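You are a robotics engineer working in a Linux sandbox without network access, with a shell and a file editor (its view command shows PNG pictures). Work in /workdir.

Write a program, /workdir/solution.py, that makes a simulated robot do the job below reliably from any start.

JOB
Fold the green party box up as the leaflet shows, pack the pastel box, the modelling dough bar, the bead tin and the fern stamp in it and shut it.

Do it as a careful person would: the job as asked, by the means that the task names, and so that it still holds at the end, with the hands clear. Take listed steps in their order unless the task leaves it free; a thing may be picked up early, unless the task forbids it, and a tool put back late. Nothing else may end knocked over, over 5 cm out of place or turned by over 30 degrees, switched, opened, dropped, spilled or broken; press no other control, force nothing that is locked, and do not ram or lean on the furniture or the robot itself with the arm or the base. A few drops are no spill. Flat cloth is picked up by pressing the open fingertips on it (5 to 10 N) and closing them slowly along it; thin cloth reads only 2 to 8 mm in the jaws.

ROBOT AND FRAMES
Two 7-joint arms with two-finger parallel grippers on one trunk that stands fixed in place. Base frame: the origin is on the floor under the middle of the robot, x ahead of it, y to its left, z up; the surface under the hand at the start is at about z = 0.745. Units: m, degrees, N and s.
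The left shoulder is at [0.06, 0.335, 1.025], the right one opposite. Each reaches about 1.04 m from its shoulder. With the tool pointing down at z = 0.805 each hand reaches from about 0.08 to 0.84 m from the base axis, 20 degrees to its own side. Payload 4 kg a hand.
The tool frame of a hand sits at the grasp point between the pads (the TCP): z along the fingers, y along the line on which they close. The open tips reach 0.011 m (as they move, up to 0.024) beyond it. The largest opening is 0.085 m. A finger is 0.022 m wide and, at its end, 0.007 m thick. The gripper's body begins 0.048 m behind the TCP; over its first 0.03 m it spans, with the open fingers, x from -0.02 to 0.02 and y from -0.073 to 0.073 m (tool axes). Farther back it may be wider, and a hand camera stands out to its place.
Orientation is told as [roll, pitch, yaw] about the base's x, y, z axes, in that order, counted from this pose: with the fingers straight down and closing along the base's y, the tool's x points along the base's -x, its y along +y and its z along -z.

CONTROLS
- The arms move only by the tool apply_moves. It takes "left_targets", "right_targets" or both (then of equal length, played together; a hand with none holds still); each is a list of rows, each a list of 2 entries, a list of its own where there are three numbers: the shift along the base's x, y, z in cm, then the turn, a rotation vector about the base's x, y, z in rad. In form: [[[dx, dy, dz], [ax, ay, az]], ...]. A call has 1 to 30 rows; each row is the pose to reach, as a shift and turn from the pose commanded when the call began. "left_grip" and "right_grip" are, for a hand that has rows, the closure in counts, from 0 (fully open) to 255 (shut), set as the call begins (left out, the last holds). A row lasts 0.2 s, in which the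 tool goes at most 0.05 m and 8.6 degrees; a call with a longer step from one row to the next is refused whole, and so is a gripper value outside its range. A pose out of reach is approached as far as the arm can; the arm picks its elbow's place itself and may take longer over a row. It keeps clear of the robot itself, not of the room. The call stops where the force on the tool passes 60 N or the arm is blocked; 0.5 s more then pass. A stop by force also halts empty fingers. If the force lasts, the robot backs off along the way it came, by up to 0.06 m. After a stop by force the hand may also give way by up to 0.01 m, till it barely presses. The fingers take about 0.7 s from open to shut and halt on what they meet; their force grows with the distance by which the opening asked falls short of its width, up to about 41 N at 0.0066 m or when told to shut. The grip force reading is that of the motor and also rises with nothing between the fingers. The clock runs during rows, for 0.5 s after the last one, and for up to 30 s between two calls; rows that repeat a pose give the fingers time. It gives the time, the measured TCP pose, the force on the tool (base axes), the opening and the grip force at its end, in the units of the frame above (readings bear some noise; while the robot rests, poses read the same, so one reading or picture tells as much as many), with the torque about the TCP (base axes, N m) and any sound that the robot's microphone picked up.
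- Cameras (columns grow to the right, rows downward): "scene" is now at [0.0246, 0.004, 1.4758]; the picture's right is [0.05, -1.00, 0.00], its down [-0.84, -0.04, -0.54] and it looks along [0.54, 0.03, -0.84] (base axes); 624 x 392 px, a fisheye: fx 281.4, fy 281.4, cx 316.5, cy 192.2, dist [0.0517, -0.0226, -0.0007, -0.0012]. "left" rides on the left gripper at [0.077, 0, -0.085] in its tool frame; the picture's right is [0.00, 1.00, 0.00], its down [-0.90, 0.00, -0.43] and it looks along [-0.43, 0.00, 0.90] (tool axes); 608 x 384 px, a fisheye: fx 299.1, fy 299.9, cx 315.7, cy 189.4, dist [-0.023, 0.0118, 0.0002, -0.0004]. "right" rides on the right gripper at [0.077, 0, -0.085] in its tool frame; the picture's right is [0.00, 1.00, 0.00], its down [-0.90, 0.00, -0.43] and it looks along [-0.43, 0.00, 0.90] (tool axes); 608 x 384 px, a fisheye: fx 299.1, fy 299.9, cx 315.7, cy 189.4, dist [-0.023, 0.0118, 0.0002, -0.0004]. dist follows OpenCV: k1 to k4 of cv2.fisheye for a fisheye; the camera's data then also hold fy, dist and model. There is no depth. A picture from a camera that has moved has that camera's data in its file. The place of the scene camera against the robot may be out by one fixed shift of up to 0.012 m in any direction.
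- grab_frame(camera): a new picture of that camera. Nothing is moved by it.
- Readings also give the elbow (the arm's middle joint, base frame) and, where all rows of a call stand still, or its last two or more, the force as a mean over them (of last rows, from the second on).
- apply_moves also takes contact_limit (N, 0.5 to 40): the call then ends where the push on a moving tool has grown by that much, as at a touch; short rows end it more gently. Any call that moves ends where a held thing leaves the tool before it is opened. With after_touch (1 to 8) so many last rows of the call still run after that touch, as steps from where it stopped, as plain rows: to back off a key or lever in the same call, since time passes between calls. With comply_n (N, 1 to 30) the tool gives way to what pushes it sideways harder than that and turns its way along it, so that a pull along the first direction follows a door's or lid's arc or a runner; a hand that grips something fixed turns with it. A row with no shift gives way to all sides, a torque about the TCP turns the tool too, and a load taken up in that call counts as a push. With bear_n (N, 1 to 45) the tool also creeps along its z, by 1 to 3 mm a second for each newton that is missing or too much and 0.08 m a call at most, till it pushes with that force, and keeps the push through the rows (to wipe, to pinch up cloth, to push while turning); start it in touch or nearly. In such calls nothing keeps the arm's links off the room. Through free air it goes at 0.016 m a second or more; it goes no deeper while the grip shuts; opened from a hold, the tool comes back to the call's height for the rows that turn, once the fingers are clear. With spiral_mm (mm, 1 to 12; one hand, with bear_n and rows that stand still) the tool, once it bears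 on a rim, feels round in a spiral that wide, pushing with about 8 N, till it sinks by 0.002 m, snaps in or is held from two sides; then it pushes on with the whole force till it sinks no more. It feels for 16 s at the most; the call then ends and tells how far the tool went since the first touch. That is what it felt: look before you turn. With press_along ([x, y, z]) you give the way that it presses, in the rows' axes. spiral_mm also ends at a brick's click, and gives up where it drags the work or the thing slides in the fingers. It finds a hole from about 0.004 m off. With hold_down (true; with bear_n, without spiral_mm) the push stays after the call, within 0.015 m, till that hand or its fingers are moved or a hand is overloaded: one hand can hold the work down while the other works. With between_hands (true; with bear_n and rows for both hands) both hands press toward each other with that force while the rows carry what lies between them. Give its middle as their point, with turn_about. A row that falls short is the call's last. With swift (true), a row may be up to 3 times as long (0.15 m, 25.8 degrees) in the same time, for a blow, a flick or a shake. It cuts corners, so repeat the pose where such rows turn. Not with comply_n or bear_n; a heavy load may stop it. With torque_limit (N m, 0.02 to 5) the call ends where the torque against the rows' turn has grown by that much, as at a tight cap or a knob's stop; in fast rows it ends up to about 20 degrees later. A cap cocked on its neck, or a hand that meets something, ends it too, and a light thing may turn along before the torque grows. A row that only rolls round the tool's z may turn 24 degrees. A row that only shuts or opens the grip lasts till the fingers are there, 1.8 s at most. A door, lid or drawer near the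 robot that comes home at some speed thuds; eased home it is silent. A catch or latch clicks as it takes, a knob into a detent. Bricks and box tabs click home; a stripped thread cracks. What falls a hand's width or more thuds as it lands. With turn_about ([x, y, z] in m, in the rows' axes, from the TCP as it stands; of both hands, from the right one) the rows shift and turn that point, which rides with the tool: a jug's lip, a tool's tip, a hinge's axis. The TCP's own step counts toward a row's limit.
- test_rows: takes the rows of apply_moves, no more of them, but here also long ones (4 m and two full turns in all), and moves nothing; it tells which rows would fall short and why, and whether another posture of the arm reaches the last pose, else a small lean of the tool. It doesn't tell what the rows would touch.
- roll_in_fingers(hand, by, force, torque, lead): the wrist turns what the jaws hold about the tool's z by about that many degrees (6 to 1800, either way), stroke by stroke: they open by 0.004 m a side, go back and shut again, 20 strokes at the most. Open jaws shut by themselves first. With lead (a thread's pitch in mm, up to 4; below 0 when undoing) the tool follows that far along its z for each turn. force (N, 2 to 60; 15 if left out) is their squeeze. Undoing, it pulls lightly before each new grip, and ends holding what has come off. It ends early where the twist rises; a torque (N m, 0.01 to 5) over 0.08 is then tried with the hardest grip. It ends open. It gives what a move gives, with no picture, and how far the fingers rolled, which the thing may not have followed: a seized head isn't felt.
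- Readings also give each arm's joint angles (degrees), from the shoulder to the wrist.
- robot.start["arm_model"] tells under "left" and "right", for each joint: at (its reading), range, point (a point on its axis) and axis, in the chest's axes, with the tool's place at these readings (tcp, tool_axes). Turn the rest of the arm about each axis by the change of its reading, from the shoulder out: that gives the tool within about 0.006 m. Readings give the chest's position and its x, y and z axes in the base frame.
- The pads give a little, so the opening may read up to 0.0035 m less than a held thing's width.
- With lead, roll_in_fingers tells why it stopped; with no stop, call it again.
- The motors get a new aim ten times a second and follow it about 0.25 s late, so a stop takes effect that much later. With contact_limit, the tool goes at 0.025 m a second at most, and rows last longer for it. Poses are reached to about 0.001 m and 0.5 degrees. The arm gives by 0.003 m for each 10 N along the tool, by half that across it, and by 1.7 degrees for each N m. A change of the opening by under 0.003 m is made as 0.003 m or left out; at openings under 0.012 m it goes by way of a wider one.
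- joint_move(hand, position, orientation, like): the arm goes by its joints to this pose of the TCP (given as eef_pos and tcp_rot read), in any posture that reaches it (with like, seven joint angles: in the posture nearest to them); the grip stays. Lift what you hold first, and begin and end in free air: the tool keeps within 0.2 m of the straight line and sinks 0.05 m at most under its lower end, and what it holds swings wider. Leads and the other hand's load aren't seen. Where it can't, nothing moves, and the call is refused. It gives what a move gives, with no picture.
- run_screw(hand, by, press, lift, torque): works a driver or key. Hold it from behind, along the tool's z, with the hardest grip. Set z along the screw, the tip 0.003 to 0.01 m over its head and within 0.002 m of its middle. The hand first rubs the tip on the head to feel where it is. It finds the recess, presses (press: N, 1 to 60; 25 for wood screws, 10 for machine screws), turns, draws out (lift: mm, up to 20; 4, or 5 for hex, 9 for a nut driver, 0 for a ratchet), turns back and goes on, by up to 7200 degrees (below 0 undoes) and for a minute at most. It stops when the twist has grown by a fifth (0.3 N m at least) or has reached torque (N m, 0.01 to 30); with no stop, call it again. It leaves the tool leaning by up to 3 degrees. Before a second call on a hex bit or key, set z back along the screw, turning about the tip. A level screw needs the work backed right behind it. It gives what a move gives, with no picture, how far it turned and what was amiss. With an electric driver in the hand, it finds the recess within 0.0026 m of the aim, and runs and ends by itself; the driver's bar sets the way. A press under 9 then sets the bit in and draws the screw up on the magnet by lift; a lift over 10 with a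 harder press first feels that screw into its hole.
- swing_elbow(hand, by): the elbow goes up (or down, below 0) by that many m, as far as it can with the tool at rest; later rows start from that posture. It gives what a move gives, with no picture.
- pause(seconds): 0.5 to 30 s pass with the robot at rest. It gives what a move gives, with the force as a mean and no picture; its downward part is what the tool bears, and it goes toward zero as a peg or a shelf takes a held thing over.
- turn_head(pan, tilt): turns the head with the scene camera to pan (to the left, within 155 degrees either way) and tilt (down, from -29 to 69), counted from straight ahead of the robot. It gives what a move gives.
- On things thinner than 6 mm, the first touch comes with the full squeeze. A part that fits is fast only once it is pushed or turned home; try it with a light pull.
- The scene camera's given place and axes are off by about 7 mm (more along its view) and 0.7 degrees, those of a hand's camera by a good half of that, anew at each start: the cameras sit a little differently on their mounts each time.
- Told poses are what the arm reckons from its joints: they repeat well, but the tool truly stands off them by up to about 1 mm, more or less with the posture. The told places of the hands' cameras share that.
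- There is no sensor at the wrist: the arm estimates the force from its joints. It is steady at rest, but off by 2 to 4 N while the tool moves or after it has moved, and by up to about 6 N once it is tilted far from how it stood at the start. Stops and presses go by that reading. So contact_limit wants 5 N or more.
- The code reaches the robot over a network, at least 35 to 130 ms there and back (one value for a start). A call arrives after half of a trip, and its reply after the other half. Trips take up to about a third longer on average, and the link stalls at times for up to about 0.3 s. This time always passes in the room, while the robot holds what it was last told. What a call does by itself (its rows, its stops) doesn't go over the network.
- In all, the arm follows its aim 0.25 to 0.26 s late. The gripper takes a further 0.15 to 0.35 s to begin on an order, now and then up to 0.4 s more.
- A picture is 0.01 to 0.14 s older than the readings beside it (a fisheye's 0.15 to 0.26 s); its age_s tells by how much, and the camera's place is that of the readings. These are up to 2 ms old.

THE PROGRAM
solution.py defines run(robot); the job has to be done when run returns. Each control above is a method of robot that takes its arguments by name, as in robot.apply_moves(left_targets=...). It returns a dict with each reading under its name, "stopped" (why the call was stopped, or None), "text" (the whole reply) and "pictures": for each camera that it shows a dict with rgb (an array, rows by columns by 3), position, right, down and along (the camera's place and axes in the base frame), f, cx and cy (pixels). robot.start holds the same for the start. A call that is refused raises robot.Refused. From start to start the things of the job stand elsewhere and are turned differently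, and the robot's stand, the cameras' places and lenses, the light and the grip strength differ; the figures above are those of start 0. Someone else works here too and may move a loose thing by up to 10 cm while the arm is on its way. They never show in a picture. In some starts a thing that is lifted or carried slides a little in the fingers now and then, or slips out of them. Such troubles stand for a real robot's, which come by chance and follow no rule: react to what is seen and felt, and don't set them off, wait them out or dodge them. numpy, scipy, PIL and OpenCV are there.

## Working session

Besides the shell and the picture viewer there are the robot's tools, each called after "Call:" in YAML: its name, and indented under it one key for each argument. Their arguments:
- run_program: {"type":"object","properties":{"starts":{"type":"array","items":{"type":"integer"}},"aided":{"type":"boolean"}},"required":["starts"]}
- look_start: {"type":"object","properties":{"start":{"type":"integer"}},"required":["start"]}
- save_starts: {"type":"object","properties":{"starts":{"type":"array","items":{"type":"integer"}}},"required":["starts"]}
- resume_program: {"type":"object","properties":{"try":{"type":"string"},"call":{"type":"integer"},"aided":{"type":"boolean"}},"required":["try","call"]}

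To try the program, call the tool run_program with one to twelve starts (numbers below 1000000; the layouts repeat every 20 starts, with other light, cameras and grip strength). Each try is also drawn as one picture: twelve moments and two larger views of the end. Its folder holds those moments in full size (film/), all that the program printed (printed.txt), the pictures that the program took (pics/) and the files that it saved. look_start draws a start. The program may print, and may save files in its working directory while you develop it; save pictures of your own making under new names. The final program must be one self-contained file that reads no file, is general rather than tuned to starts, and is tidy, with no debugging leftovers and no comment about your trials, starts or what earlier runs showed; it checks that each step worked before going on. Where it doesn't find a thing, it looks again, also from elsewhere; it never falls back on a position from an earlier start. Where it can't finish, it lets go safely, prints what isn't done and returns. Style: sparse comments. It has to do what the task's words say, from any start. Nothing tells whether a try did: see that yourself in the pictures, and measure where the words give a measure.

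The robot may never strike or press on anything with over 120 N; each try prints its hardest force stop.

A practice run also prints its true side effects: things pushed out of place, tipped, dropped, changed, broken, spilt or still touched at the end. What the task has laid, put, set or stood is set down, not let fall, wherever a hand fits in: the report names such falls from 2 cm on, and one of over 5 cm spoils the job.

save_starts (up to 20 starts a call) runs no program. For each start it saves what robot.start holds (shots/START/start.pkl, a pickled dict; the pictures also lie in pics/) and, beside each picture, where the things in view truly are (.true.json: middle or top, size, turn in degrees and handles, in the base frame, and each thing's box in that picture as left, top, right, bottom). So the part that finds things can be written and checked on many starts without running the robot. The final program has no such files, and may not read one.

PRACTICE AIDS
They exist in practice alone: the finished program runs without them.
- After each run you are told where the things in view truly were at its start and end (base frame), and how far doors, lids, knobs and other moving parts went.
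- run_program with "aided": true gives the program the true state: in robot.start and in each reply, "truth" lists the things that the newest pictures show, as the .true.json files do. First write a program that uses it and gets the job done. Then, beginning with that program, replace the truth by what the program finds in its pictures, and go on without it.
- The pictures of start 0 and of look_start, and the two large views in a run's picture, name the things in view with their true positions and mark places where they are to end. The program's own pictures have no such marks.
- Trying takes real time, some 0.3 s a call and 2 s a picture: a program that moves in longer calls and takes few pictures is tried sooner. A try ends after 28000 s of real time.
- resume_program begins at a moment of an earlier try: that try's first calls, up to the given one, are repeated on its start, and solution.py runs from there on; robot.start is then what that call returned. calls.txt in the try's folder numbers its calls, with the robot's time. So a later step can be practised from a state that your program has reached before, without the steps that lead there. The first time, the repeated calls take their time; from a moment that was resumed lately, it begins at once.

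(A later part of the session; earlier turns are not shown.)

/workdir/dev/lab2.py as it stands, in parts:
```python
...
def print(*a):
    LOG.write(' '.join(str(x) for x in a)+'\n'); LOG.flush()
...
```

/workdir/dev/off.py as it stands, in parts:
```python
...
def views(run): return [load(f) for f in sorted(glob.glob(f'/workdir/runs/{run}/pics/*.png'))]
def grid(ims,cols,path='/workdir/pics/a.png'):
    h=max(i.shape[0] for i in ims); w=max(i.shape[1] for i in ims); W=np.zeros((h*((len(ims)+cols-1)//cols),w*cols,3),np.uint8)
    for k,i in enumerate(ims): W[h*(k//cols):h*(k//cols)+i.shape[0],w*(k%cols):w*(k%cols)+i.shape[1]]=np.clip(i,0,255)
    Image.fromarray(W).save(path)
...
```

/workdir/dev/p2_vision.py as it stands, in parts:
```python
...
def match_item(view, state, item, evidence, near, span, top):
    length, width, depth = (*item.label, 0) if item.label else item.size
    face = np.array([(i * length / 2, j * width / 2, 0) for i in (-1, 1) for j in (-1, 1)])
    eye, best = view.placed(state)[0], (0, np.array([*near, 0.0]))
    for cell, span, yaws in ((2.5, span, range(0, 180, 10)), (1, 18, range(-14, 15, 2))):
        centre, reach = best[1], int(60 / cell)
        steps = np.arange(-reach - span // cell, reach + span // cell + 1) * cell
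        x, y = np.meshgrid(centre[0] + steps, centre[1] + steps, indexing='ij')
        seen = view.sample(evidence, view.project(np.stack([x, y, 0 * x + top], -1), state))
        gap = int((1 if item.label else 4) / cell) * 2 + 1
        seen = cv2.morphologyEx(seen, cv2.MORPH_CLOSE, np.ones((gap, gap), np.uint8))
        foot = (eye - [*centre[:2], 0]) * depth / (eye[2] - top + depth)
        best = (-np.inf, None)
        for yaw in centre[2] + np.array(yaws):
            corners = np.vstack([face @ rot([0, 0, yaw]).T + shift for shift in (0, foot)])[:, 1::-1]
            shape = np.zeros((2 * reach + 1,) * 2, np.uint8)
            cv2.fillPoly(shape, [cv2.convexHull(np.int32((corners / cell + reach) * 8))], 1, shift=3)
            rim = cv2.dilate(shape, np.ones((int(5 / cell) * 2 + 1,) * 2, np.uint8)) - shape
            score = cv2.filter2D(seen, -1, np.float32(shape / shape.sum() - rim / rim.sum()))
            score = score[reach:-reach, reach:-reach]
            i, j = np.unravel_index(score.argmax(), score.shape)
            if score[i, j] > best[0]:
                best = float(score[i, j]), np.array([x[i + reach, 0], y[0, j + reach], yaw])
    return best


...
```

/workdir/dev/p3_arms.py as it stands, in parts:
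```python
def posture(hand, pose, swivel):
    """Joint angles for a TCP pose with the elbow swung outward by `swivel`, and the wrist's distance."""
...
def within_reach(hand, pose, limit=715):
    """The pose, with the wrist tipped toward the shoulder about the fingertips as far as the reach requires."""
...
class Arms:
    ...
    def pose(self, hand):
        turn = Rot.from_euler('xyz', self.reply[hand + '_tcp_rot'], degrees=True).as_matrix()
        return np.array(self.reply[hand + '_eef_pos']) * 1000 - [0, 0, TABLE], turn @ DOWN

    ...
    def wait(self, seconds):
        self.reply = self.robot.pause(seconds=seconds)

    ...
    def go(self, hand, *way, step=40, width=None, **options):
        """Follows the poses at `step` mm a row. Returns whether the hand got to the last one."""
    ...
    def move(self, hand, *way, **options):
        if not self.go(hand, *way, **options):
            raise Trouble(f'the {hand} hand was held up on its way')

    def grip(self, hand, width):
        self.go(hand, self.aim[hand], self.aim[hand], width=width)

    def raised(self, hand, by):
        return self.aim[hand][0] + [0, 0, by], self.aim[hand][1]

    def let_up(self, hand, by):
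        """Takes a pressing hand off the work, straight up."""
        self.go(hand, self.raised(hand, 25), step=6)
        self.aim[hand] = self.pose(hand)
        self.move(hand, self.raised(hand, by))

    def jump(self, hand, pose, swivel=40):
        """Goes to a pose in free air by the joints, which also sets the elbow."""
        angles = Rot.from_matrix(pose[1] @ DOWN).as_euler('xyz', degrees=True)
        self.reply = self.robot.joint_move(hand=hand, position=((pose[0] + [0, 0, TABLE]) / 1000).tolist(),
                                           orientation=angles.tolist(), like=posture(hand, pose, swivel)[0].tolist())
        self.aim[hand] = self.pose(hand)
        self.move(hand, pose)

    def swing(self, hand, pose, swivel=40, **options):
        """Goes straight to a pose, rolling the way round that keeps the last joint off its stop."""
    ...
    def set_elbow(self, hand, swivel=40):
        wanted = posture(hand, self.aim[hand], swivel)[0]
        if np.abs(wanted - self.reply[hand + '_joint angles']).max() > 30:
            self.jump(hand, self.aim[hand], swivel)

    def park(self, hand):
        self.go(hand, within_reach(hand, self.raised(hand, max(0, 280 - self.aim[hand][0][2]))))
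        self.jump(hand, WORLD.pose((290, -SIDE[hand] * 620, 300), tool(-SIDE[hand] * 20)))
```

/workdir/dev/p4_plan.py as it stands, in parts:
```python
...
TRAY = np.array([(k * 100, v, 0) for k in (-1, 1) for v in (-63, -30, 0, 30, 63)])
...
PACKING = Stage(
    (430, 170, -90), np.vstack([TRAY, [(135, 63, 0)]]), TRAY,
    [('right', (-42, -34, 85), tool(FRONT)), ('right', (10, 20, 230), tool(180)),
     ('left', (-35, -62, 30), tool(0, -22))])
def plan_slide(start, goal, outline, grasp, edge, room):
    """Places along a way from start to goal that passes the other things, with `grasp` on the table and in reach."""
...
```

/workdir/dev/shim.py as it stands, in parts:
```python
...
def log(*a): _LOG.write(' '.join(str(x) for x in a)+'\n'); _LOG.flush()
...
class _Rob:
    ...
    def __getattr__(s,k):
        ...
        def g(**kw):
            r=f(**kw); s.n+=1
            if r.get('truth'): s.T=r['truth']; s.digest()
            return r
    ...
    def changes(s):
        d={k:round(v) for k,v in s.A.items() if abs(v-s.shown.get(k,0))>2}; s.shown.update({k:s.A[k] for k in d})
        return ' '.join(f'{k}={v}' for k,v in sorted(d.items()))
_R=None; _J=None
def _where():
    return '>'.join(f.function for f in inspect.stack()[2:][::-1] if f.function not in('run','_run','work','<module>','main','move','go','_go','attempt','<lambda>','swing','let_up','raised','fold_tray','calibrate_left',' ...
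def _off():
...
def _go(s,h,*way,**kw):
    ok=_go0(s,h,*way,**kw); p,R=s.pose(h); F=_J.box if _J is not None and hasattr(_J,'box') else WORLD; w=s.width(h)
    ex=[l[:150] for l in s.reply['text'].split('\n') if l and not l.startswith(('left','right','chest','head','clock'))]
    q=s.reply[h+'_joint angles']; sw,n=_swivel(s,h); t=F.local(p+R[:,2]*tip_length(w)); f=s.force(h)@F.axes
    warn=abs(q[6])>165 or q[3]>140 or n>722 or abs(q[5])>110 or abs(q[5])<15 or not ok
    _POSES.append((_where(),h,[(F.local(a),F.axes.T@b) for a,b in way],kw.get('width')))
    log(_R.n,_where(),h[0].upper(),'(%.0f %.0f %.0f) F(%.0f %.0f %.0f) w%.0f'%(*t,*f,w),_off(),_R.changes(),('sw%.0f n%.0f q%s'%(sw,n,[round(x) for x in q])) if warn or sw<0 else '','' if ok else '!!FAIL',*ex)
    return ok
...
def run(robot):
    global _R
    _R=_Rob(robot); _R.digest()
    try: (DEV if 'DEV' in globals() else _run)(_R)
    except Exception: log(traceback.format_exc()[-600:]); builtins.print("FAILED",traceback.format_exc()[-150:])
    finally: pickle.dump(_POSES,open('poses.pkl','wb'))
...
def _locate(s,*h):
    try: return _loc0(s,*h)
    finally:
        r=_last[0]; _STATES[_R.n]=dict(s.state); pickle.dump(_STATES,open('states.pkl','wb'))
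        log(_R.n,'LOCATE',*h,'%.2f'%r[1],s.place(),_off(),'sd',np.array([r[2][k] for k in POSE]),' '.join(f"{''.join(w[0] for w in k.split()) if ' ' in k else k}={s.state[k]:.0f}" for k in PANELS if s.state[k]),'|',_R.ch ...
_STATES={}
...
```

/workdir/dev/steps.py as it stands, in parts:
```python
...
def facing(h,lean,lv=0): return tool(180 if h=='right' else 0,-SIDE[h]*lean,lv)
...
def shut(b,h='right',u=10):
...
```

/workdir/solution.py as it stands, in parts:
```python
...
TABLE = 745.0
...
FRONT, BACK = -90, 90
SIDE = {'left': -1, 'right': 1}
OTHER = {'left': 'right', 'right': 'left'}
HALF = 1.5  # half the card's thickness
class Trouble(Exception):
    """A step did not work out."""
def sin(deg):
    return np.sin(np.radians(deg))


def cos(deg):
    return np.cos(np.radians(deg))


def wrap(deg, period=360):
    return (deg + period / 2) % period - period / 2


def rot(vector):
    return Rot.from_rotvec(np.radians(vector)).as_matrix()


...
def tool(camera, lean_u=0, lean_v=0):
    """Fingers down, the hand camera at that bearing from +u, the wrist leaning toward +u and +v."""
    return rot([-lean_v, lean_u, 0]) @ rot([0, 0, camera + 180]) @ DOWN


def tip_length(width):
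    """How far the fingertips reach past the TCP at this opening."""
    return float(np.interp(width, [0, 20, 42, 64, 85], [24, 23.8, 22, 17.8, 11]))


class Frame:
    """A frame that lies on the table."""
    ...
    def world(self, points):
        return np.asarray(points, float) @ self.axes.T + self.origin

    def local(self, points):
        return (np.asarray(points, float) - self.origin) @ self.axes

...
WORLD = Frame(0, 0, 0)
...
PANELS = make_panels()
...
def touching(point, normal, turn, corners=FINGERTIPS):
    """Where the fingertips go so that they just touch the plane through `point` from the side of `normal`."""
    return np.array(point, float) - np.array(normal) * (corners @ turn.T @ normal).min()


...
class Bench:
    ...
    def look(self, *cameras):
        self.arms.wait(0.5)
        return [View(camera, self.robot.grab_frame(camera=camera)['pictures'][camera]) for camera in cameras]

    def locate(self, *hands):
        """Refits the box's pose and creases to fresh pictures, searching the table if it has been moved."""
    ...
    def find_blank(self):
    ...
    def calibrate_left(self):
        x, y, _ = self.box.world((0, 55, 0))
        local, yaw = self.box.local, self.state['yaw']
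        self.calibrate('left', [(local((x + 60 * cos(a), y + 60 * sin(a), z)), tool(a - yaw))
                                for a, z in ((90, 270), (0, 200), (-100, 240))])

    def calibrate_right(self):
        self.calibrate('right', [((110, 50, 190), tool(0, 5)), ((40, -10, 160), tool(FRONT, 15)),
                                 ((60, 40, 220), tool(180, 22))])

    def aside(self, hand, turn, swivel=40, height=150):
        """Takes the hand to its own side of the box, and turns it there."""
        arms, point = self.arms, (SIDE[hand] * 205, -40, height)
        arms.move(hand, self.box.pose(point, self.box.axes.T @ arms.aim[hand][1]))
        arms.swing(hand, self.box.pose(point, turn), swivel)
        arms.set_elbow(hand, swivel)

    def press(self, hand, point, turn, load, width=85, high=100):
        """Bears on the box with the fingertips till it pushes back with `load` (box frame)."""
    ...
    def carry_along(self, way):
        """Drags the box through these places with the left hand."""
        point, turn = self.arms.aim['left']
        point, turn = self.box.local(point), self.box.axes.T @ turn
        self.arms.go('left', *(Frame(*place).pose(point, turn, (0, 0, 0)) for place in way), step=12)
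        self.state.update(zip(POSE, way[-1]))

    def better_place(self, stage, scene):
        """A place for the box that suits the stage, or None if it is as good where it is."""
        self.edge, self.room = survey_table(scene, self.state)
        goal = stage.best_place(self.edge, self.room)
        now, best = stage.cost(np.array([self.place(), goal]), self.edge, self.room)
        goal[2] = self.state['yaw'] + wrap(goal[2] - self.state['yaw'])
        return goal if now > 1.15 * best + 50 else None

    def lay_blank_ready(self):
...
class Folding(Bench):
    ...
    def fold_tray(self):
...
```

```bash
cd /workdir; diff <(sed -n '/^def cradle/,/^def run/p' runs/047_start19/solution.py) <(sed -n '/^def cradle/,$p' dev/steps.py); python3 - <<'E'
p='/workdir/dev/p2_vision.py'; s=open(p).read()
s=s.replace("""((2.5, span, range(0, 180, 10)), (1, 18, range(-14, 15, 2))):""","""((2.5, span, range(0, 180, 10)), (1, (18, 18), range(-14, 15, 2))):""")
s=s.replace("""        steps = np.arange(-reach - span // cell, reach + span // cell + 1) * cell
        x, y = np.meshgrid(centre[0] + steps, centre[1] + steps, indexing='ij')
""","""        x, y = np.meshgrid(*(middle + np.arange(-reach - half // cell, reach + half // cell + 1) * cell
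                             for middle, half in zip(centre, span)), indexing='ij')
""")
open(p,'w').write(s)
p='/workdir/dev/p3_arms.py'; s=open(p).read()
s=s.replace('''    def grip(self, hand, width):''','''    def feel(self, hand, pose, step=4):
        """Goes gently toward a pose till something is touched. Returns how far short of it the hand is."""
        self.go(hand, pose, step=step, contact_limit=8)
        return np.linalg.norm(self.pose(hand)[0] - pose[0])

    def grip(self, hand, width):''')
s=s.replace('''    def let_up(self''','''    def drawn_back(self, hand, by):
        return self.aim[hand][0] - by * self.aim[hand][1][:, 2], self.aim[hand][1]

    def let_up(self''')
open(p,'w').write(s)
p='/workdir/dev/p4_plan.py'; s=open(p).read()
s=s.replace("np.vstack([TRAY, [(135, 63, 0)]])","np.vstack([TRAY, [(170, 63, 0), (150, 0, 0)]])")
open(p,'w').write(s)
E
cat > dev/p7_pack.py <<'E'


BOARD, FLOOR = 9, 3
TILT = 10  # keeps the outer knuckle above the side wall


def grasp_pose(item, frame, foot, tilt=0):
    """The hand on an item whose foot is at that height, tipped about the item's lower edge toward -u * tilt."""
    width = item.size[item.grip]
    edge = np.array([-np.sign(tilt) * width / 2, 0, 0])
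    tipped = rot([0, -tilt, 0])
    point = edge + tipped @ ([0, 0, 3 + 11 * sin(item.lean)] - edge) + [0, 0, foot]
    return frame.pose(point, tipped @ tool(FRONT, 0, -item.lean), (0, 0, tip_length(width)))


class Packing(Folding):
    """Puts the favours in the tray."""

    def front_wall(self, hand, z, slide=0):
        return self.box.pose((SIDE[hand] * (20.6 + 0.4 * z), -62.3, z - slide), facing(hand, 22))

    def pinch_front(self, hand):
        arms = self.arms
        arms.move(hand, self.front_wall(hand, 110), self.front_wall(hand, 70), width=24, step=30)
        arms.feel(hand, self.front_wall(hand, 36))
        arms.grip(hand, 0)
        if not 1.5 < arms.width(hand) < 8:
            raise Trouble('the front wall could not be gripped')

    def release_front(self, hand):
        self.arms.go(hand, self.front_wall(hand, 36), step=3)
        self.arms.grip(hand, 24)
        self.arms.move(hand, self.front_wall(hand, 130), step=25)

    def set_tray_ready(self):
        for hand in SIDE:
            self.arms.park(hand)
        for _ in range(2):
            goal = self.better_place(PACKING, self.locate()[0])
            if goal is None:
                return
            grasp = 'left', (-35, -62, 36), facing('left', 22)
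            way = plan_slide(self.place(), goal, TRAY, grasp, self.edge, self.room)[1]
            self.arms.jump('left', self.box.pose((-130, -90, 200), facing('left', 22)))
            self.locate('left')
            self.pinch_front('left')
            self.carry_along(way)
            self.release_front('left')
            self.arms.park('left')

    def spot_item(self, item):
        """Where an item lies, as seen from the head or else from high over the table."""
        near, span = (self.edge + 240, -110), (240, 360)
        self.arms.park('right')
        score, place = find_item(self.look('scene')[0], self.state, item, near, span, BOARD)
        for y in (-250, -80):
            if score < 0.5:
                self.arms.jump('right', within_reach('right', WORLD.pose((near[0], y, 330), tool(90))))
                score, place = find_item(self.look('right')[0], self.state, item, near, span, BOARD)
        if score < 0.4:
            raise Trouble(f'the {item.name} was not found')
        return place

    def grasp_frame(self, item, place):
        """Of the two ways round to take an item, the one that suits the arm, and the elbow's swivel for it."""
        def cost(frame, swivel):
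            angles, distance = posture('right', grasp_pose(item, frame, 50), swivel)
            camera = self.box.local(frame.world((0, -90, 0)))
            near_lid = np.hypot(max(camera[0] - 136, 0), camera[1] - 62)
            margins = 150 - abs(angles[6]), 135 - angles[3], 700 - distance, near_lid - 40
            return sum(min(margin, 0) ** 2 for margin in margins) + abs(wrap(frame.yaw - self.box.yaw)) / 4 + abs(swivel - 40)

        frames = [Frame(*place[:2], place[2] + 90 * item.grip + half) for half in (0, 180)]
        return min(((frame, swivel) for frame in frames for swivel in (10, 25, 40, 60)), key=lambda way: cost(*way))

    def pick(self, item, place):
        """Returns whether the right hand has lifted the item, which was last seen at `place`."""
        arms, hand, width = self.arms, 'right', item.size[item.grip]
        for _ in range(4):
            frame, swivel = self.grasp_frame(item, place)
            hover = within_reach(hand, grasp_pose(item._replace(lean=0), frame, 120))
            arms.swing(hand, hover, swivel, width=min(width + 22, 85))
            arms.set_elbow(hand, swivel)
            score, seen = find_item(self.look(hand)[0], self.state, item, place[:2], (130, 130), BOARD)
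            if score < 0.5:
                return False
            seen[2] = place[2] + wrap(seen[2] - place[2], 180)
            shift, place = seen - place, seen
            if np.linalg.norm(shift) < 20:
                break
        frame = Frame(*place[:2], frame.yaw + shift[2])
        arms.move(hand, grasp_pose(item, frame, 38))
        arms.feel(hand, grasp_pose(item, frame, -6))
        surface = arms.pose(hand)[0][2] - grasp_pose(item, frame, 0)[0][2] + 3
        if surface < BOARD + 8:
            arms.go(hand, grasp_pose(item, frame, surface), step=5)
            arms.grip(hand, width - 8)
        arms.move(hand, within_reach(hand, arms.raised(hand, 120)), step=25)
        return self.holds(item)

    def holds(self, item):
        return abs(self.arms.width('right') - item.size[item.grip] + 1.5) < 4.5

    def pass_lid(self, turn, inward):
        """Takes the right hand round the front of the raised lid, between the favours and the box."""
        arms, box = self.arms, self.box
        u, v, _ = box.local(arms.aim['right'][0])
        if inward and u < 250 and v > -40:
            arms.move('right', box.pose((250, v, 135), box.axes.T @ arms.aim['right'][1]))
        arms.swing('right', box.pose((250, -50, 135), turn))
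        arms.set_elbow('right')

    def put_in(self, item):
        """Returns whether the item has been set down in the tray."""
        arms, hand, (u, v) = self.arms, 'right', item.spot
        at = lambda u, v: Frame(*self.box.world((u, v, 0))[:2], self.box.yaw)
        over = at(u / 2, v - 90 * sin(item.lean))
        arms.move(hand, grasp_pose(item, over, 90))
        view = self.locate(hand)[1]
        if not self.holds(item):
            return False
        score, seen = find_item(view, self.state, item, over.origin[:2], (15, 15), 90)
        if score > 0.5:
            v -= np.clip(over.local((*seen[:2], 0))[1], -10, 10)
        point, turn = grasp_pose(item, at(u, v), FLOOR - 1, np.sign(u) * TILT)
        arms.move(hand, (point - 80 * turn[:, 2], turn))
        if arms.feel(hand, (point, turn)) > 24:
            arms.move(hand, arms.drawn_back(hand, 60))
            return False
        arms.grip(hand, item.size[item.grip] + 8)
        arms.move(hand, arms.drawn_back(hand, 20), step=6)
        arms.move(hand, arms.drawn_back(hand, 70), self.box.pose((0, -25, 150), tool(FRONT)))
        return True

    def lies_inside(self, item):
        view, box = self.look('right')[0], self.box
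        score, place = find_item(view, self.state, item, box.origin[:2], (90, 90), FLOOR)
        u, v, _ = box.local((*place[:2], 0))
        return score > 0.4 and abs(u) < 80 and abs(v) < 52

    def pack(self):
        self.set_tray_ready()
        places = [self.spot_item(item) for item in ITEMS]
        self.arms.jump('right', self.box.pose((250, -50, 200), tool(FRONT - 30)))
        for item, place in zip(ITEMS, places):
            if self.pick(item, place):
                self.pass_lid(tool(FRONT, 0, -item.lean), True)
                if self.put_in(item) and self.lies_inside(item):
                    self.pass_lid(tool(FRONT - 30), False)
                    continue
            raise Trouble(f'the {item.name} could not be packed')
E
cat > dev/p8_close.py <<'E'


def on_lid(lid, flap, along_flap, along_lid=120, out=0):
    """(v, z) of a point on the lid or its flap; `lid` is the lid's angle above shut."""
    slope = lid - flap
    return np.array([62.5 - along_lid * cos(lid) - along_flap * cos(slope) + out * sin(slope),
                     60.5 + along_lid * sin(lid) + along_flap * sin(slope) + out * cos(slope)])


class Closing(Packing):
    """Folds the lid's wings and flap and tucks the lid in."""

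    def fold_wing(self, hand):
        """Sweeps the wing round with the front finger and pinches it flat on the lid."""
        arms, box, k, turn, width = self.arms, self.box, SIDE[hand], facing(hand, 55), 60
        front = -np.sign(turn[1, 1])
        corners = np.array([(i * x, front * y, z) for x, y, z in ((11, 0, 0), (11, 6.5, 0), (8, 13, -7))
                            for i in (-1, 1)])

        def at(t, shift=(0, 0, 0)):
            r, z = np.interp(t, [60, 120], [37, 36]), np.interp(t, [50, 110], [106.5, 119.5])
            normal = np.array([k * sin(t), cos(t), 0])
            point = touching(np.array([k * (87.3 + r * cos(t)), 63 - r * sin(t), z]) + normal * HALF,
                             normal, turn, corners)
            return box.pose(point + shift, turn, (0, front * width / 2, tip_length(width)))

        arms.move(hand, at(-12, (k * 60, -60, 40)), at(-12, (k * 55, 0, 30)), at(-12), width=width, step=30)
        arms.move(hand, *map(at, range(0, 121, 10)), box.pose((k * 53, 61.5, 120), turn), step=9)
        arms.grip(hand, 30)
        arms.grip(hand, 0)
        if not 4 < arms.width(hand) < 16:
            raise Trouble(f'the {hand} wing could not be folded')
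        self.state[hand + ' wing'] = 100

    def release_wing(self, hand):
        k, turn = SIDE[hand], facing(hand, 55)
        self.arms.grip(hand, 64)
        self.arms.move(hand, self.box.pose((k * 110, 61.5, 120), turn), self.box.pose((k * 160, 50, 150), turn), step=12)

    def fold_flap(self):
        arms, hand, box = self.arms, 'right', self.box

        def at(t, shift=(0, 0, 0)):
            turn, normal = facing(hand, 35, np.interp(t, [0, 50], [8, 0])), np.array([0, cos(t), sin(t)])
            return box.pose(touching((-10, *on_lid(90.5, t, 42, out=HALF)), normal, turn) + shift, turn)

        arms.move(hand, box.pose((60, -20, 270), facing(hand, 35, 8)), at(-12, (30, 0, 45)), at(-12), width=0, step=30)
        arms.move(hand, *map(at, range(0, 111, 10)), step=10)
        arms.move(hand, *map(at, np.linspace(110, 45, 6)), at(45, (0, 0, 30)), step=15)
        self.state['flap'] = 50

    def tuck_lid(self):
        """Lowers the lid with the back finger while the front one keeps the flap bent and guides it in."""
        arms, hand, box = self.arms, 'right', self.box

        def cradle(lid, flap, up=0):
            point = on_lid(lid, flap, 34, out=HALF)
            depth = 2.5 - (point - on_lid(lid, 0, 0)) @ [sin(lid), cos(lid)]
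            lean = max(0, np.degrees(np.arcsin(depth / 45)) - lid)
            turn = rot([lean, 0, 0]) @ facing(hand, np.interp(lid, [25, 70], [10, 25]))
            return box.pose((10, point[0], point[1] + up), turn, (-11, -np.sign(turn[1, 1]) * 22.5, tip_length(45)))

        def on_top(lid, r, lean):
            turn = rot([lean, 0, 0]) @ facing(hand, 10)
            return box.pose((10, *on_lid(lid, 0, 0, r, HALF)), turn, (-11, np.sign(turn[1, 1]) * 31, tip_length(62)))

        arms.move(hand, cradle(90, 50, 40), cradle(90, 50, 5), width=45, step=20)
        arms.move(hand, *(cradle(*angles) for angles in (
            (90, 56), (80, 62), (70, 66), (60, 68), (50, 65), (42, 75), (36, 90), (32, 102), (29, 112), (24, 113),
            (20, 112))), step=7)
        arms.go(hand, on_top(19, 80, 30), on_top(19, 80, 30), width=62)
        arms.go(hand, *(on_top(lid, 84, 15) for lid in (14, 8, 3, 0, -2, -4)), step=3)
        arms.move(hand, on_top(15, 84, 15), step=5)
        arms.move(hand, arms.raised(hand, 100))
        self.state.update({'lid': 90, 'flap': 90, 'left wing': 90, 'right wing': 90})

    def close(self):
        arms = self.arms
        self.aside('right', facing('right', 50), 10, 170)
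        arms.jump('left', self.box.pose((-130, -90, 200), facing('left', 22)))
        for hand in ('right', 'left'):
            holder = OTHER[hand]
            self.locate(holder)
            self.pinch_front(holder)
            arms.go(holder, self.front_wall(holder, 36, 8), step=3)
            self.fold_wing(hand)
            if hand == 'right':
                arms.wait(2)
                self.release_wing(hand)
            self.release_front(holder)
            if hand == 'right':
                self.aside(holder, facing(holder, 50), 40, 170)
                arms.move(hand, self.box.pose((130, -90, 180), facing(hand, 22)))
        self.fold_flap()
        self.release_wing('left')
        self.aside('left', tool(180, -20), 20)
        self.locate()
        self.press('left', (-99, -8, 59), tool(180, -28), (-6, 0, 27), width=70, high=115)
        self.locate('right')
        self.tuck_lid()
        arms.let_up('left', 100)
        for hand in SIDE:
            arms.park(hand)
        self.locate()
E
cat > dev/p9_run.py <<'E'


class Job(Closing):
    def work(self):
        self.find_blank()
        self.calibrate_left()
        self.lay_blank_ready()
        self.calibrate_right()
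        self.fold_tray()
        self.pack()
        self.close()


def run(robot):
    Job(robot).work()
E
cat >> dev/shim.py <<'E'
_fi0=find_item
def find_item(view,state,item,near,span,foot):
    sc,p=_fi0(view,state,item,near,span,foot); t=[t for t in _R.T if t['name']==item.name]; x=''
    if t:
        t=t[0]; c=np.array(t['centre'])*1000-[0,0,TABLE]; x='true box'+str(_J.box.local(c))+' tilt%s err(%.0f %.0f %.0f)'%(t['tilt'],*((p[:2]-c[:2])@_J.box.axes[:2,:2]),wrap(p[2]-t['yaw'],180))
    log(_R.n,' ITEM',item.name.split()[-2],view.camera,'%.2f'%sc,p,x); return sc,p
E
cat > dev/x.py <<'E'
def STEP(self):
    self.state.update({f'{hand} {part}': 90 for part in ('wall', 'top', 'inner', 'front ear', 'back ear') for hand in SIDE})
    self.pack(); self.close()
E
tail -3 runs/050_start19/calls.txt; ./R 050_start19 361 dev/x.py
```

```text
18d17
< def run(robot):
361 654.5 s apply_moves
362 656.9 s apply_moves
363 658.0 s apply_moves
1303 solution.py
```

Call:
resume_program:
  try: "050_start19"
  call: 361
  aided: true

```text
start 19: the program ran to its end; ended at 774 s after 77 calls; force stops 0; side effects: none; picture: runs/053_start19/film.png
truly, at the start (base frame, m): green party box middle [0.453, 0.192, 0.746], turned -84.0 degrees; pastel box middle [0.511, -0.138, 0.762], turned -13.0 degrees; green party box inside top [0.457, 0.193, 0.748], turned -84.0 degrees; modelling dough bar middle [0.599, -0.16, 0.763], turned -20.0 degrees; bead tin middle [0.483, -0.226, 0.762], turned -21.0 degrees; fern stamp middle [0.572, -0.252, 0.763], turned -10.0 degrees; green party box right back ear middle [0.555, 0.08, 0.746], turned to 0.0 degrees (shut 90.0, open 0.0); green party box back wall middle [0.543, 0.202, 0.746], turned to -0.0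 degrees (shut 90.0, open 0.0); green party box right outer wall middle [0.467, 0.065, 0.746], turned to 0.0 degrees (shut 90.0, open 0.0); green party box right wall top middle [0.471, 0.032, 0.746], turned to 0.0 degrees (shut 90.0, open 0.0); green party box right lid wing middle [0.645, 0.104, 0.746], turned to 0.0 degrees (shut 90.0, open 0.0); green party box lid middle [0.632, 0.212, 0.746], turned to -0.0 degrees (shut 90.0, open 0.0); green party box right inner wall middle [0.474, 0.0, 0.746], turned to 0.0 degrees (shut 90.0, open 0.0); green party box right front ear middle [0.377, 0.061, 0.746], turned to -0.0 degrees (shut 90.0, open 0.0); green party box front wall middle [0.363, 0.182, 0.746], turned to 0.0 degrees (shut 90.0, open 0.0); green party box left back ear middle [0.528, 0.324, 0.746], turned to 0.0 degrees (shut 90.0, open 0.0)
truly, at the end (base frame, m): green party box middle [0.424, 0.171, 0.746], turned -90.0 degrees; pastel box middle [0.441, 0.211, 0.756], turned 0.0 degrees; green party box inside top [0.428, 0.171, 0.748], turned -90.0 degrees; modelling dough bar middle [0.596, -0.161, 0.763], turned -20.0 degrees; bead tin middle [0.483, -0.226, 0.762], turned -21.0 degrees; fern stamp middle [0.572, -0.252, 0.763], turned -10.0 degrees; party favours board middle [0.537, -0.202, 0.749], turned -16.0 degrees; green party box right lid wing middle [0.487, 0.062, 0.867], turned to 0.4 degrees (shut 90.0, open 0.0); green party box right back ear middle [0.459, 0.076, 0.775], turned to 89.5 degrees (shut 90.0, open 0.0); green party box right wall top middle [0.424, 0.076, 0.806], turned to 85.6 degrees (shut 90.0, open 0.0); green party box right outer wall middle [0.424, 0.073, 0.776], turned to 89.5 degrees (shut 90.0, open 0.0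); green party box right inner wall middle [0.424, 0.08, 0.777], turned to 93.7 degrees (shut 90.0, open 0.0); green party box lid middle [0.487, 0.171, 0.865], turned to 0.3 degrees (shut 90.0, open 0.0); green party box tuck flap middle [0.487, 0.171, 0.951], turned to 0.8 degrees (shut 90.0, open 0.0); green party box back wall middle [0.486, 0.171, 0.776], turned to 89.2 degrees (shut 90.0, open 0.0); party box leaflet middle [0.881, 0.082, 0.878], turned -78.0 degrees
truly, parts that move: green party box right back ear turns from 90 (shut) to 0 (open) degrees: 0 at the start, -34.7 to 161.6 on the way, 89.5 at the end; green party box back wall turns from 90 (shut) to 0 (open) degrees: -0 at the start, -0 to 149.7 on the way, 89.2 at the end; green party box right outer wall turns from 90 (shut) to 0 (open) degrees: 0 at the start, -0.1 to 90.4 on the way, 89.5 at the end; green party box right wall top turns from 90 (shut) to 0 (open) degrees: 0 at the start, -0.4 to 98.4 on the way, 85.6 at the end; green party box right lid wing turns from 90 (shut) to 0 (open) degrees: 0 at the start, 0 to 0.5 on the way, 0.4 at the end; green party box lid turns from 90 (shut) to 0 (open) degrees: -0 at the start, -0.6 to 7.4 on the way, 0.3 at the end; green party box right inner wall turns from 90 (shut) to 0 (open) degrees: 0 at the start, 0 to 110.3 on the way, 93.7 at the end; green party box right front ear turns from 90 (shut) to 0 (open) degrees: -0 at the start, -44.8 to 161 on the way, 89.5 at the end
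FAILED ion.py", line 1090, in pack
    raise Trouble(f'the {item.name} could not be packed')
<run_path>.Trouble: the modelling dough bar could not be packed
```

```bash
cd /workdir; sed -i "s/'fold_tray','calibrate_left'/'fold_tray','DEV','STEP','pack','close','feel','calibrate_left'/" dev/shim.py; ./V 053_start19 | sed 's/DEV>STEP>pack>//' | cut -c1-170; python3 - <<'E'
exec(open('/workdir/dev/off.py').read())
V=views('053_start19'); print([v.camera for v in V]); grid([v.rgb for v in V if v.camera=='right'][-4:],2)
E
```

```text
362 set_tray_ready>park L (-39 4 257) F(-0 -1 -1) w0 d(-4,2,-0.9) B=89 F=89 lt=95 rbe=90 rfe=90 ri=94 ro=90 rt=86
369 LOCATE 0.99 [449.9 193.7 -88.5] d(1,0,-0.5) sd [0.6 0.5 0.3] front=86 back=88 lid=3 lbe=90 lfe=90 lw=89 lt=90 li=90 rbe=88 rfe=87 rw=91 rt=90 ri=90 |
 plan [449.9 193.7 -88.5] -> [426. 172. -90.] edge 274.0 margins [88. 89. 38.]
371 set_tray_ready>jump L (-130 -90 200) F(-1 0 2) w0 d(1,0,-0.4) lbe=90 lfe=90 li=84 lo=90
374 LOCATE left 0.97 [448.8 193.9 -88.7] d(1,1,-0.2) sd [0.2 0.2 0.1] front=87 back=88 lid=3 lbe=90 lfe=90 lw=89 lt=91 li=90 rbe=87 rfe=86 rw=91 rt=90 ri=90 |
375 set_tray_ready>pinch_front L (-47 -63 70) F(-0 -1 0) w24 d(1,1,-0.2)
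376 set_tray_ready>pinch_front>feel L (-35 -63 37) F(-0 2 1) w24 
377 set_tray_ready>pinch_front>grip L (-35 -63 36) F(-1 1 2) w3 d(1,-1,0.3)
378 set_tray_ready>carry_along L (-14 -85 37) F(-1 -1 2) w3 d(22,-25,-1.3)
379 set_tray_ready>release_front L (-34 -63 37) F(-1 -1 1) w3 d(1,-2,0.0)
380 set_tray_ready>release_front>grip L (-35 -63 37) F(-1 -1 1) w24 
381 set_tray_ready>release_front L (-72 -63 130) F(1 -1 -1) w24 
386 LOCATE 0.99 [425. 172. -89.8] d(1,-1,-0.2) sd [0.5 0.4 0.3] front=87 back=88 lid=2 lbe=90 lfe=90 lw=90 lt=91 li=90 rbe=86 rfe=86 rw=91 rt=90 ri=90 |
 plan [425. 172. -89.8] -> None edge 274.0 margins [88. 87.7 38.5]
391 ITEM pastel scene 0.59 [ 513. -136.5 172. ] true box[310.2 85.2 17. ] tilt0 err(-1 2 5)
.396 ITEM dough scene 0.75 [ 600. -158.5 156. ] true box[332.5 173.2 18. ] tilt0 err(-1 1 -4)
.401 ITEM bead scene 0.85 [ 486.5 -227. 160. ] true box[398.2 57. 17. ] tilt0 err(1 3 1)
.406 ITEM fern scene 0.76 [ 575. -251. -12.] true box[424.4 145.9 18. ] tilt0 err(-1 3 -2)
409 pick R (309 87 130) F(-1 -1 1) w71 d(1,-1,-0.2)
411 ITEM pastel right 0.93 [ 512.5 -138.5 166. ] true box[310.2 85.2 17. ] tilt0 err(1 1 -1)
412 pick R (311 86 49) F(-1 -0 -1) w70 
413 pick>feel R (310 85 12) F(-1 -1 2) w71 sw35 n431 q[0, 51, -46, 109, 74, 47, 74] !!FAIL stopped in row 11 (right hand): the force on the tool changed by as much as was
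414 pick R (312 85 15) F(-0 0 -0) w71 
415 pick>grip R (311 87 12) F(1 0 3) w48 
416 pick R (311 87 131) F(0 -1 -1) w48 
417 pass_lid R (251 -51 137) F(2 2 -0) w48 
418 put_in R (-20 -1 95) F(1 -1 -1) w48 
421 LOCATE right 0.95 [425.3 171.9 -89.7] d(1,-1,-0.3) sd [0.1 0.3 0.1] front=89 back=90 lid=0 lbe=90 lfe=90 lw=91 lt=91 li=90 rbe=86 rfe=86 rw=91 rt=90 ri=90 |
421 ITEM pastel right 0.72 [427.6 194.5 8. ] true box[-20.1 -3.2 100. ] tilt0 err(-2 6 8)
422 put_in R (-27 -3 88) F(0 -0 -0) w48 d(1,-1,-0.3)
423 put_in>feel R (-39 18 12) F(0 -1 0) w48 
424 put_in>grip R (-39 17 13) F(0 -1 1) w56 
425 put_in R (-36 12 33) F(-1 1 -2) w56 
426 . R (1 -25 155) F(1 -1 0) w56 
428 ITEM pastel right 0.88 [441.8 211.9 0. ] true box[-39. 16. 11.] tilt0 err(-1 1 0)
429 pass_lid R (251 -50 140) F(-0 0 -1) w56 
430 pick R (333 173 129) F(-1 0 -1) w85 
432 ITEM dough right 0.93 [ 597.5 -161. 160. ] true box[332.9 171.8 18. ] tilt0 err(1 -2 0)
433 pick R (334 170 47) F(-1 -2 1) w85 
434 pick>feel R (335 171 9) F(-0 -1 1) w85 sw28 n567 q[0, 57, -34, 80, 35, 54, 28] !!FAIL stopped in row 11 (right hand): the force on the tool changed by as much as was 
435 pick R (334 169 12) F(-1 -1 -1) w85 
436 pick>grip R (334 171 10) F(-0 -0 6) w66 
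438 pick R (334 170 124) F(-3 -1 0) w57 
~~~~~~~~~~~~~~~~~~~~~~~~~~~~~~~~~~~~~^^^^
 File "solution.py", line 1303, in DEV
 _R.n=_N0; j=Job(robot); j.state.update(_STATE); _STATES[_N0]=dict(j.state); pickle.dump(_STATES,open('states.pkl','wb')); STEP(j)
 ~~~~^^^
 File "solution.py", line 1300, in STEP
 self.pack(); self.close()
 ~~~~~~~~~^^
 File "solution.py", line 1090, in pack
 raise Trouble(f'the {item.name} could not be packed')
<run_path>.Trouble: the modelling dough bar could not be packed

['scene', 'scene', 'left', 'scene', 'scene', 'scene', 'scene', 'scene', 'right', 'scene', 'right', 'right', 'right']
```

View /workdir/pics/a.png

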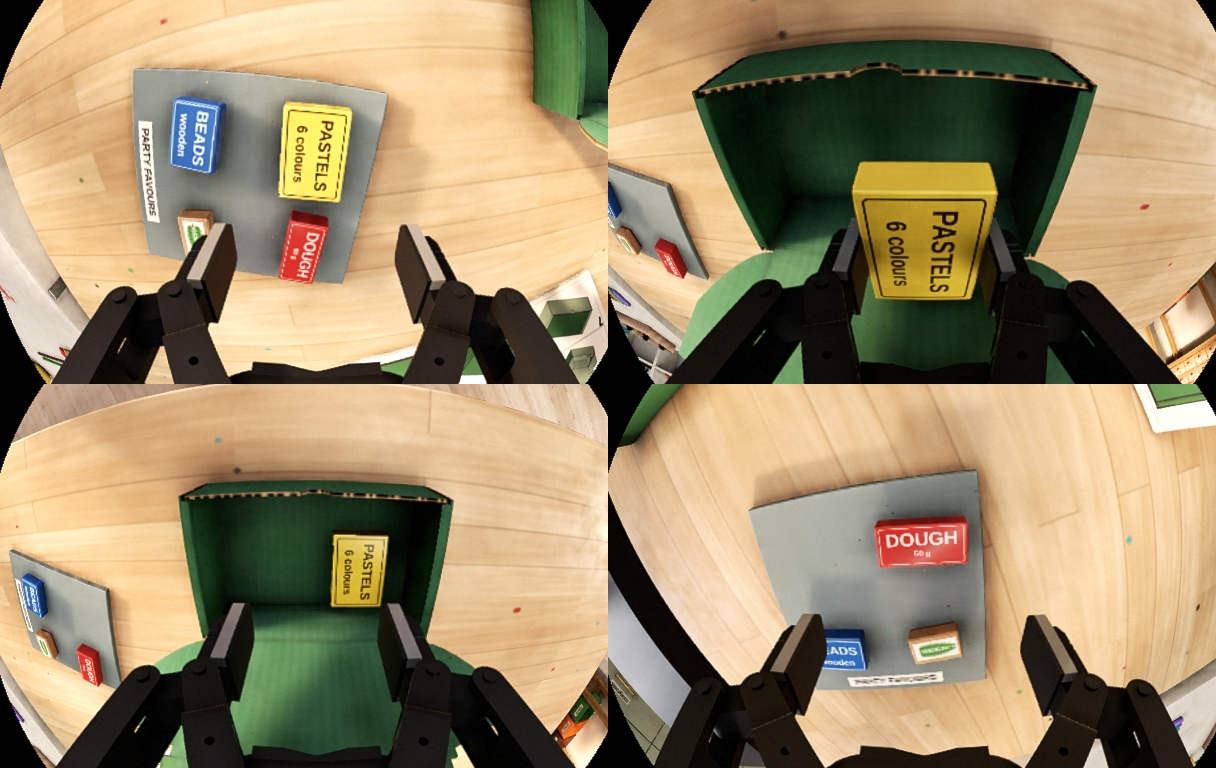

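```bash
cd /workdir; sed -n 433,440p runs/053_start19/calls.txt; python3 - <<'E'
p='/workdir/dev/shim.py'; s=open(p).read()
s=s.replace("""            if r.get('truth')""","""            if 'left the tool' in (r.get('stopped') or ''): log(s.n,'  STOP',r['stopped'][:150],'w',r['left_width'],r['right_width'],r['right_eef_pos'])
            if r.get('truth')""")
s=s.replace("""ex=[l[:150] for""","""ex=['touch' if 'changed by as much' in l else l[:150] for""")
s=s.replace("""or not ok
""","""or (not ok and 'touch' not in ex)
""").replace("'' if ok else '!!FAIL'","'' if ok or 'touch' in ex else '!!FAIL'")
s=s.replace("log(traceback.format_exc()[-600:]); builtins.print(\"FAILED\",traceback.format_exc()[-150:])","log(traceback.format_exc()[-250:]); builtins.print(\"FAILED\",traceback.format_exc()[-100:])")
s=s.replace("""for k in PANELS if s.state[k]),'|'""","""for k in PANELS if s.state[k] and abs(s.state[k]-90)>4),'|'""")
s=s.replace("f'{k}={v}' for k,v in sorted(d.items()))","f'{k}={v}' for k,v in sorted(d.items()))")
open(p,'w').write(s)
p='/workdir/dev/p7_pack.py'; s=open(p).read()
s=s.replace("""        arms.feel(hand, grasp_pose(item, frame, -6))
        surface = arms.pose(hand)[0][2] - grasp_pose(item, frame, 0)[0][2] + 3
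""","""        arms.feel(hand, grasp_pose(item, frame, -14), step=3)
        retracted = tip_length(width) - tip_length(arms.width(hand))
        surface = arms.pose(hand)[0][2] - grasp_pose(item, frame, 0)[0][2] + 3 + retracted
""")
s=s.replace("grasp_pose(item, frame, 38)","grasp_pose(item, frame, 34)").replace("min(width + 22, 85)","min(width + 20, 83)")
s=s.replace("        self.arms.park('right')\n        score","        score")
open(p,'w').write(s)
E
cat > dev/x.py <<'E'
def STEP(self):
    self.edge=274
    item=ITEMS[1]; places={1:(600,-158.5,156),2:(486.5,-227,160),3:(575,-251,-12)}
    for i,place in places.items():
        item=ITEMS[i]
        if self.pick(item, np.array(place,float)):
            self.pass_lid(tool(FRONT, 0, -item.lean), True)
            if self.put_in(item) and self.lies_inside(item):
                self.pass_lid(tool(FRONT - 30), False)
                continue
        raise Trouble(f'the {item.name} could not be packed')
    self.close()
E
./R 053_start19 429 dev/x.py
```

```text
433 765.0 s apply_moves
434 768.1 s apply_moves
435 768.9 s apply_moves
436 771.3 s apply_moves
437 772.8 s apply_moves
438 773.9 s apply_moves
1313 solution.py
```

Call:
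resume_program:
  try: "053_start19"
  call: 429
  aided: true

```text
start 19: the program ran to its end; ended at 782 s after 14 calls; force stops 0; side effects: none; picture: runs/054_start19/film.png
truly, at the start (base frame, m): green party box middle [0.453, 0.192, 0.746], turned -84.0 degrees; pastel box middle [0.511, -0.138, 0.762], turned -13.0 degrees; green party box inside top [0.457, 0.193, 0.748], turned -84.0 degrees; modelling dough bar middle [0.599, -0.16, 0.763], turned -20.0 degrees; bead tin middle [0.483, -0.226, 0.762], turned -21.0 degrees; fern stamp middle [0.572, -0.252, 0.763], turned -10.0 degrees; green party box right back ear middle [0.555, 0.08, 0.746], turned to 0.0 degrees (shut 90.0, open 0.0); green party box back wall middle [0.543, 0.202, 0.746], turned to -0.0 degrees (shut 90.0, open 0.0); green party box right outer wall middle [0.467, 0.065, 0.746], turned to 0.0 degrees (shut 90.0, open 0.0); green party box right wall top middle [0.471, 0.032, 0.746], turned to 0.0 degrees (shut 90.0, open 0.0); green party box right lid wing middle [0.645, 0.104, 0.746], turned to 0.0 degrees (shut 90.0, open 0.0); green party box lid middle [0.632, 0.212, 0.746], turned to -0.0 degrees (shut 90.0, open 0.0); green party box right inner wall middle [0.474, 0.0, 0.746], turned to 0.0 degrees (shut 90.0, open 0.0); green party box right front ear middle [0.377, 0.061, 0.746], turned to -0.0 degrees (shut 90.0, open 0.0); green party box front wall middle [0.363, 0.182, 0.746], turned to 0.0 degrees (shut 90.0, open 0.0); green party box left back ear middle [0.528, 0.324, 0.746], turned to 0.0 degrees (shut 90.0, open 0.0)
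truly, at the end (base frame, m): green party box middle [0.424, 0.171, 0.746], turned -90.0 degrees; pastel box middle [0.441, 0.212, 0.756], turned 1.0 degrees; green party box inside top [0.428, 0.171, 0.748], turned -90.0 degrees; modelling dough bar middle [0.467, -0.112, 0.763], turned 45.0 degrees; bead tin middle [0.483, -0.226, 0.762], turned -21.0 degrees; fern stamp middle [0.572, -0.252, 0.763], turned -10.0 degrees; green party box front wall middle [0.363, 0.171, 0.776], turned to 90.1 degrees (shut 90.0, open 0.0); green party box lid middle [0.487, 0.171, 0.865], turned to 0.3 degrees (shut 90.0, open 0.0); green party box right wall top middle [0.424, 0.076, 0.806], turned to 85.6 degrees (shut 90.0, open 0.0); green party box right inner wall middle [0.424, 0.08, 0.777], turned to 93.7 degrees (shut 90.0, open 0.0); green party box right front ear middle [0.39, 0.076, 0.775], turned to 89.5 degrees (shut 90.0, open 0.0); green party box right outer wall middle [0.424, 0.073, 0.776], turned to 89.5 degrees (shut 90.0, open 0.0); green party box back wall middle [0.486, 0.171, 0.776], turned to 89.3 degrees (shut 90.0, open 0.0); green party box left wall top middle [0.424, 0.266, 0.805], turned to 94.8 degrees (shut 90.0, open 0.0); green party box right lid wing middle [0.487, 0.062, 0.867], turned to 0.4 degrees (shut 90.0, open 0.0); green party box tuck flap middle [0.487, 0.171, 0.951], turned to 0.8 degrees (shut 90.0, open 0.0)
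truly, parts that move: green party box right back ear turns from 90 (shut) to 0 (open) degrees: 0 at the start, 0 to 89.5 on the way, 89.5 at the end; green party box back wall turns from 90 (shut) to 0 (open) degrees: -0 at the start, -0 to 89.3 on the way, 89.3 at the end; green party box right outer wall turns from 90 (shut) to 0 (open) degrees: 0 at the start, 0 to 89.5 on the way, 89.5 at the end; green party box right wall top turns from 90 (shut) to 0 (open) degrees: 0 at the start, 0 to 85.6 on the way, 85.6 at the end; green party box right lid wing turns from 90 (shut) to 0 (open) degrees: 0 at the start, 0 to 0.4 on the way, 0.4 at the end; green party box lid turns from 90 (shut) to 0 (open) degrees: -0 at the start, -0 to 0.4 on the way, 0.3 at the end; green party box right inner wall turns from 90 (shut) to 0 (open) degrees: 0 at the start, 0 to 93.7 on the way, 93.7 at the end; green party box right front ear turns from 90 (shut) to 0 (open) degrees: -0 at the start, -0 to 89.5 on the way, 89.5 at the end
FAILED e {item.name} could not be packed')
<run_path>.Trouble: the modelling dough bar could not be packed
```

```bash
cd /workdir; ./V 054_start19 | cut -c1-220 | head -20; python3 - <<'E'
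exec(open('/workdir/dev/off.py').read())
V=views('054_start19'); print([v.camera for v in V]); grid([v.rgb for v in V][-2:],2)
E
```

```text
430 pick R (332 173 129) F(-0 -2 -0) w83 d(1,-1,-0.3) B=89 F=90 rfe=90 ri=94 ro=90 rt=86
432 ITEM dough right 0.93 [ 597.5 -160. 160. ] true box[332.9 171.8 18. ] tilt0 err(-0 -1 0)
433 pick R (333 170 43) F(0 0 1) w83 rbe=90
434 . R (333 170 10) F(-0 -1 2) w83 touch
435 . R (334 170 18) F(-0 -1 -0) w83 
436 pick>grip R (333 171 12) F(0 -1 -0) w66 
437 pick R (333 169 132) F(-1 -2 -0) w66 
438 STOP stopped in row 11 (right hand): the held thing left the tool; the commanded pose is now the measured one w 0.0 0.0 [0.4, -0.102, 0.9]
439 pass_lid R (250 -50 140) F(-0 0 -1) w57 
440 put_in R (18 -29 90) F(2 -1 -0) w57 lt=95
443 LOCATE right 0.95 [424.3 171.5 -89.7] d(1,-0,-0.3) sd [0.1 0.4 0.1] lid=2 rbe=86 |
 ~~~~^^^
 File "solution.py", line 1309, in STEP
 raise Trouble(f'the {item.name} could not be packed')
<run_path>.Trouble: the modelling dough bar could not be packed

['right', 'scene', 'right']
```

View /workdir/pics/a.png

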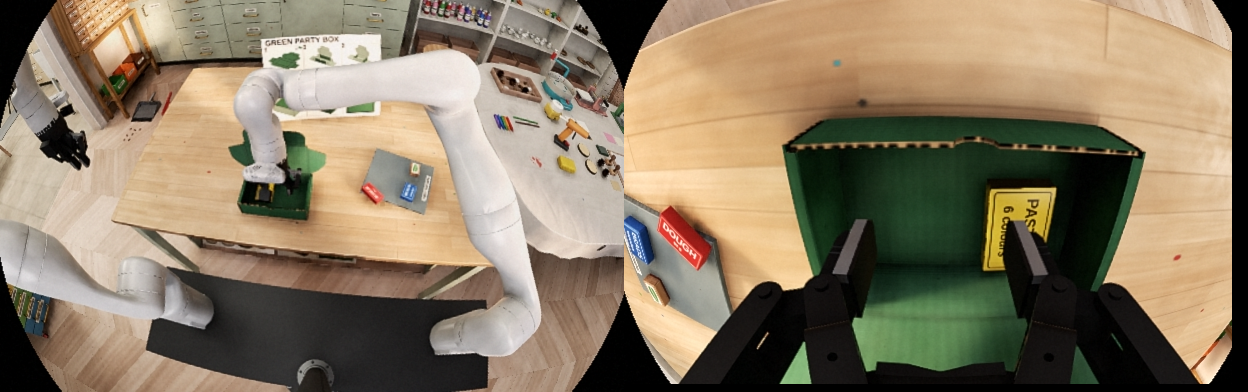

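```bash
cd /workdir; cat > dev/x.py <<'E'
def rel(self,item,tag):
    t=[t for t in _R.T if t['name']==item.name][0]; p,R=self.arms.pose('right'); c=np.array(t['centre'])*1000-[0,0,TABLE]
    log('   ',tag,(c-p)@R,'tilt',t['tilt'],'w %.1f'%self.arms.width('right'),'ff',self.arms.reply['right_finger_force'],'t',self.arms.reply['clock'])
def STEP(self):
    self.edge=274; arms=self.arms; hand='right'
    for item,place in ((ITEMS[1],(597.5,-160,160)),(ITEMS[1],None),(ITEMS[2],(486.5,-227,160))):
        if place is None:
            t=[t for t in _R.T if t['name']==item.name][0]; place=(t['centre'][0]*1000,t['centre'][1]*1000,t['yaw'])
        frame,swivel=self.grasp_frame(item,np.array(place)); width=item.size[item.grip]
        arms.swing(hand,grasp_pose(item,frame,120),swivel,width=min(width+18,83)); self.look(hand)
        arms.move(hand,grasp_pose(item,frame,40),grasp_pose(item,frame,9),step=20); arms.grip(hand,width-8); rel(self,item,'grip')
        arms.move(hand,arms.raised(hand,8),step=10); rel(self,item,'up')
        for i in range(3): arms.wait(3); rel(self,item,'wait')
        p,R=arms.aim[hand]
        for i in range(5):
            arms.move(hand,(p+[0,0,5],rot([0,0,10])@R),(p+[0,0,40],R),(p+[0,0,5],R),(p,R)); rel(self,item,'moved')
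        arms.move(hand,arms.raised(hand,-7),step=4); arms.grip(hand,min(width+16,83)); arms.move(hand,arms.raised(hand,100))
E
./R 053_start19 429 dev/x.py
```

```text
1318 solution.py
```

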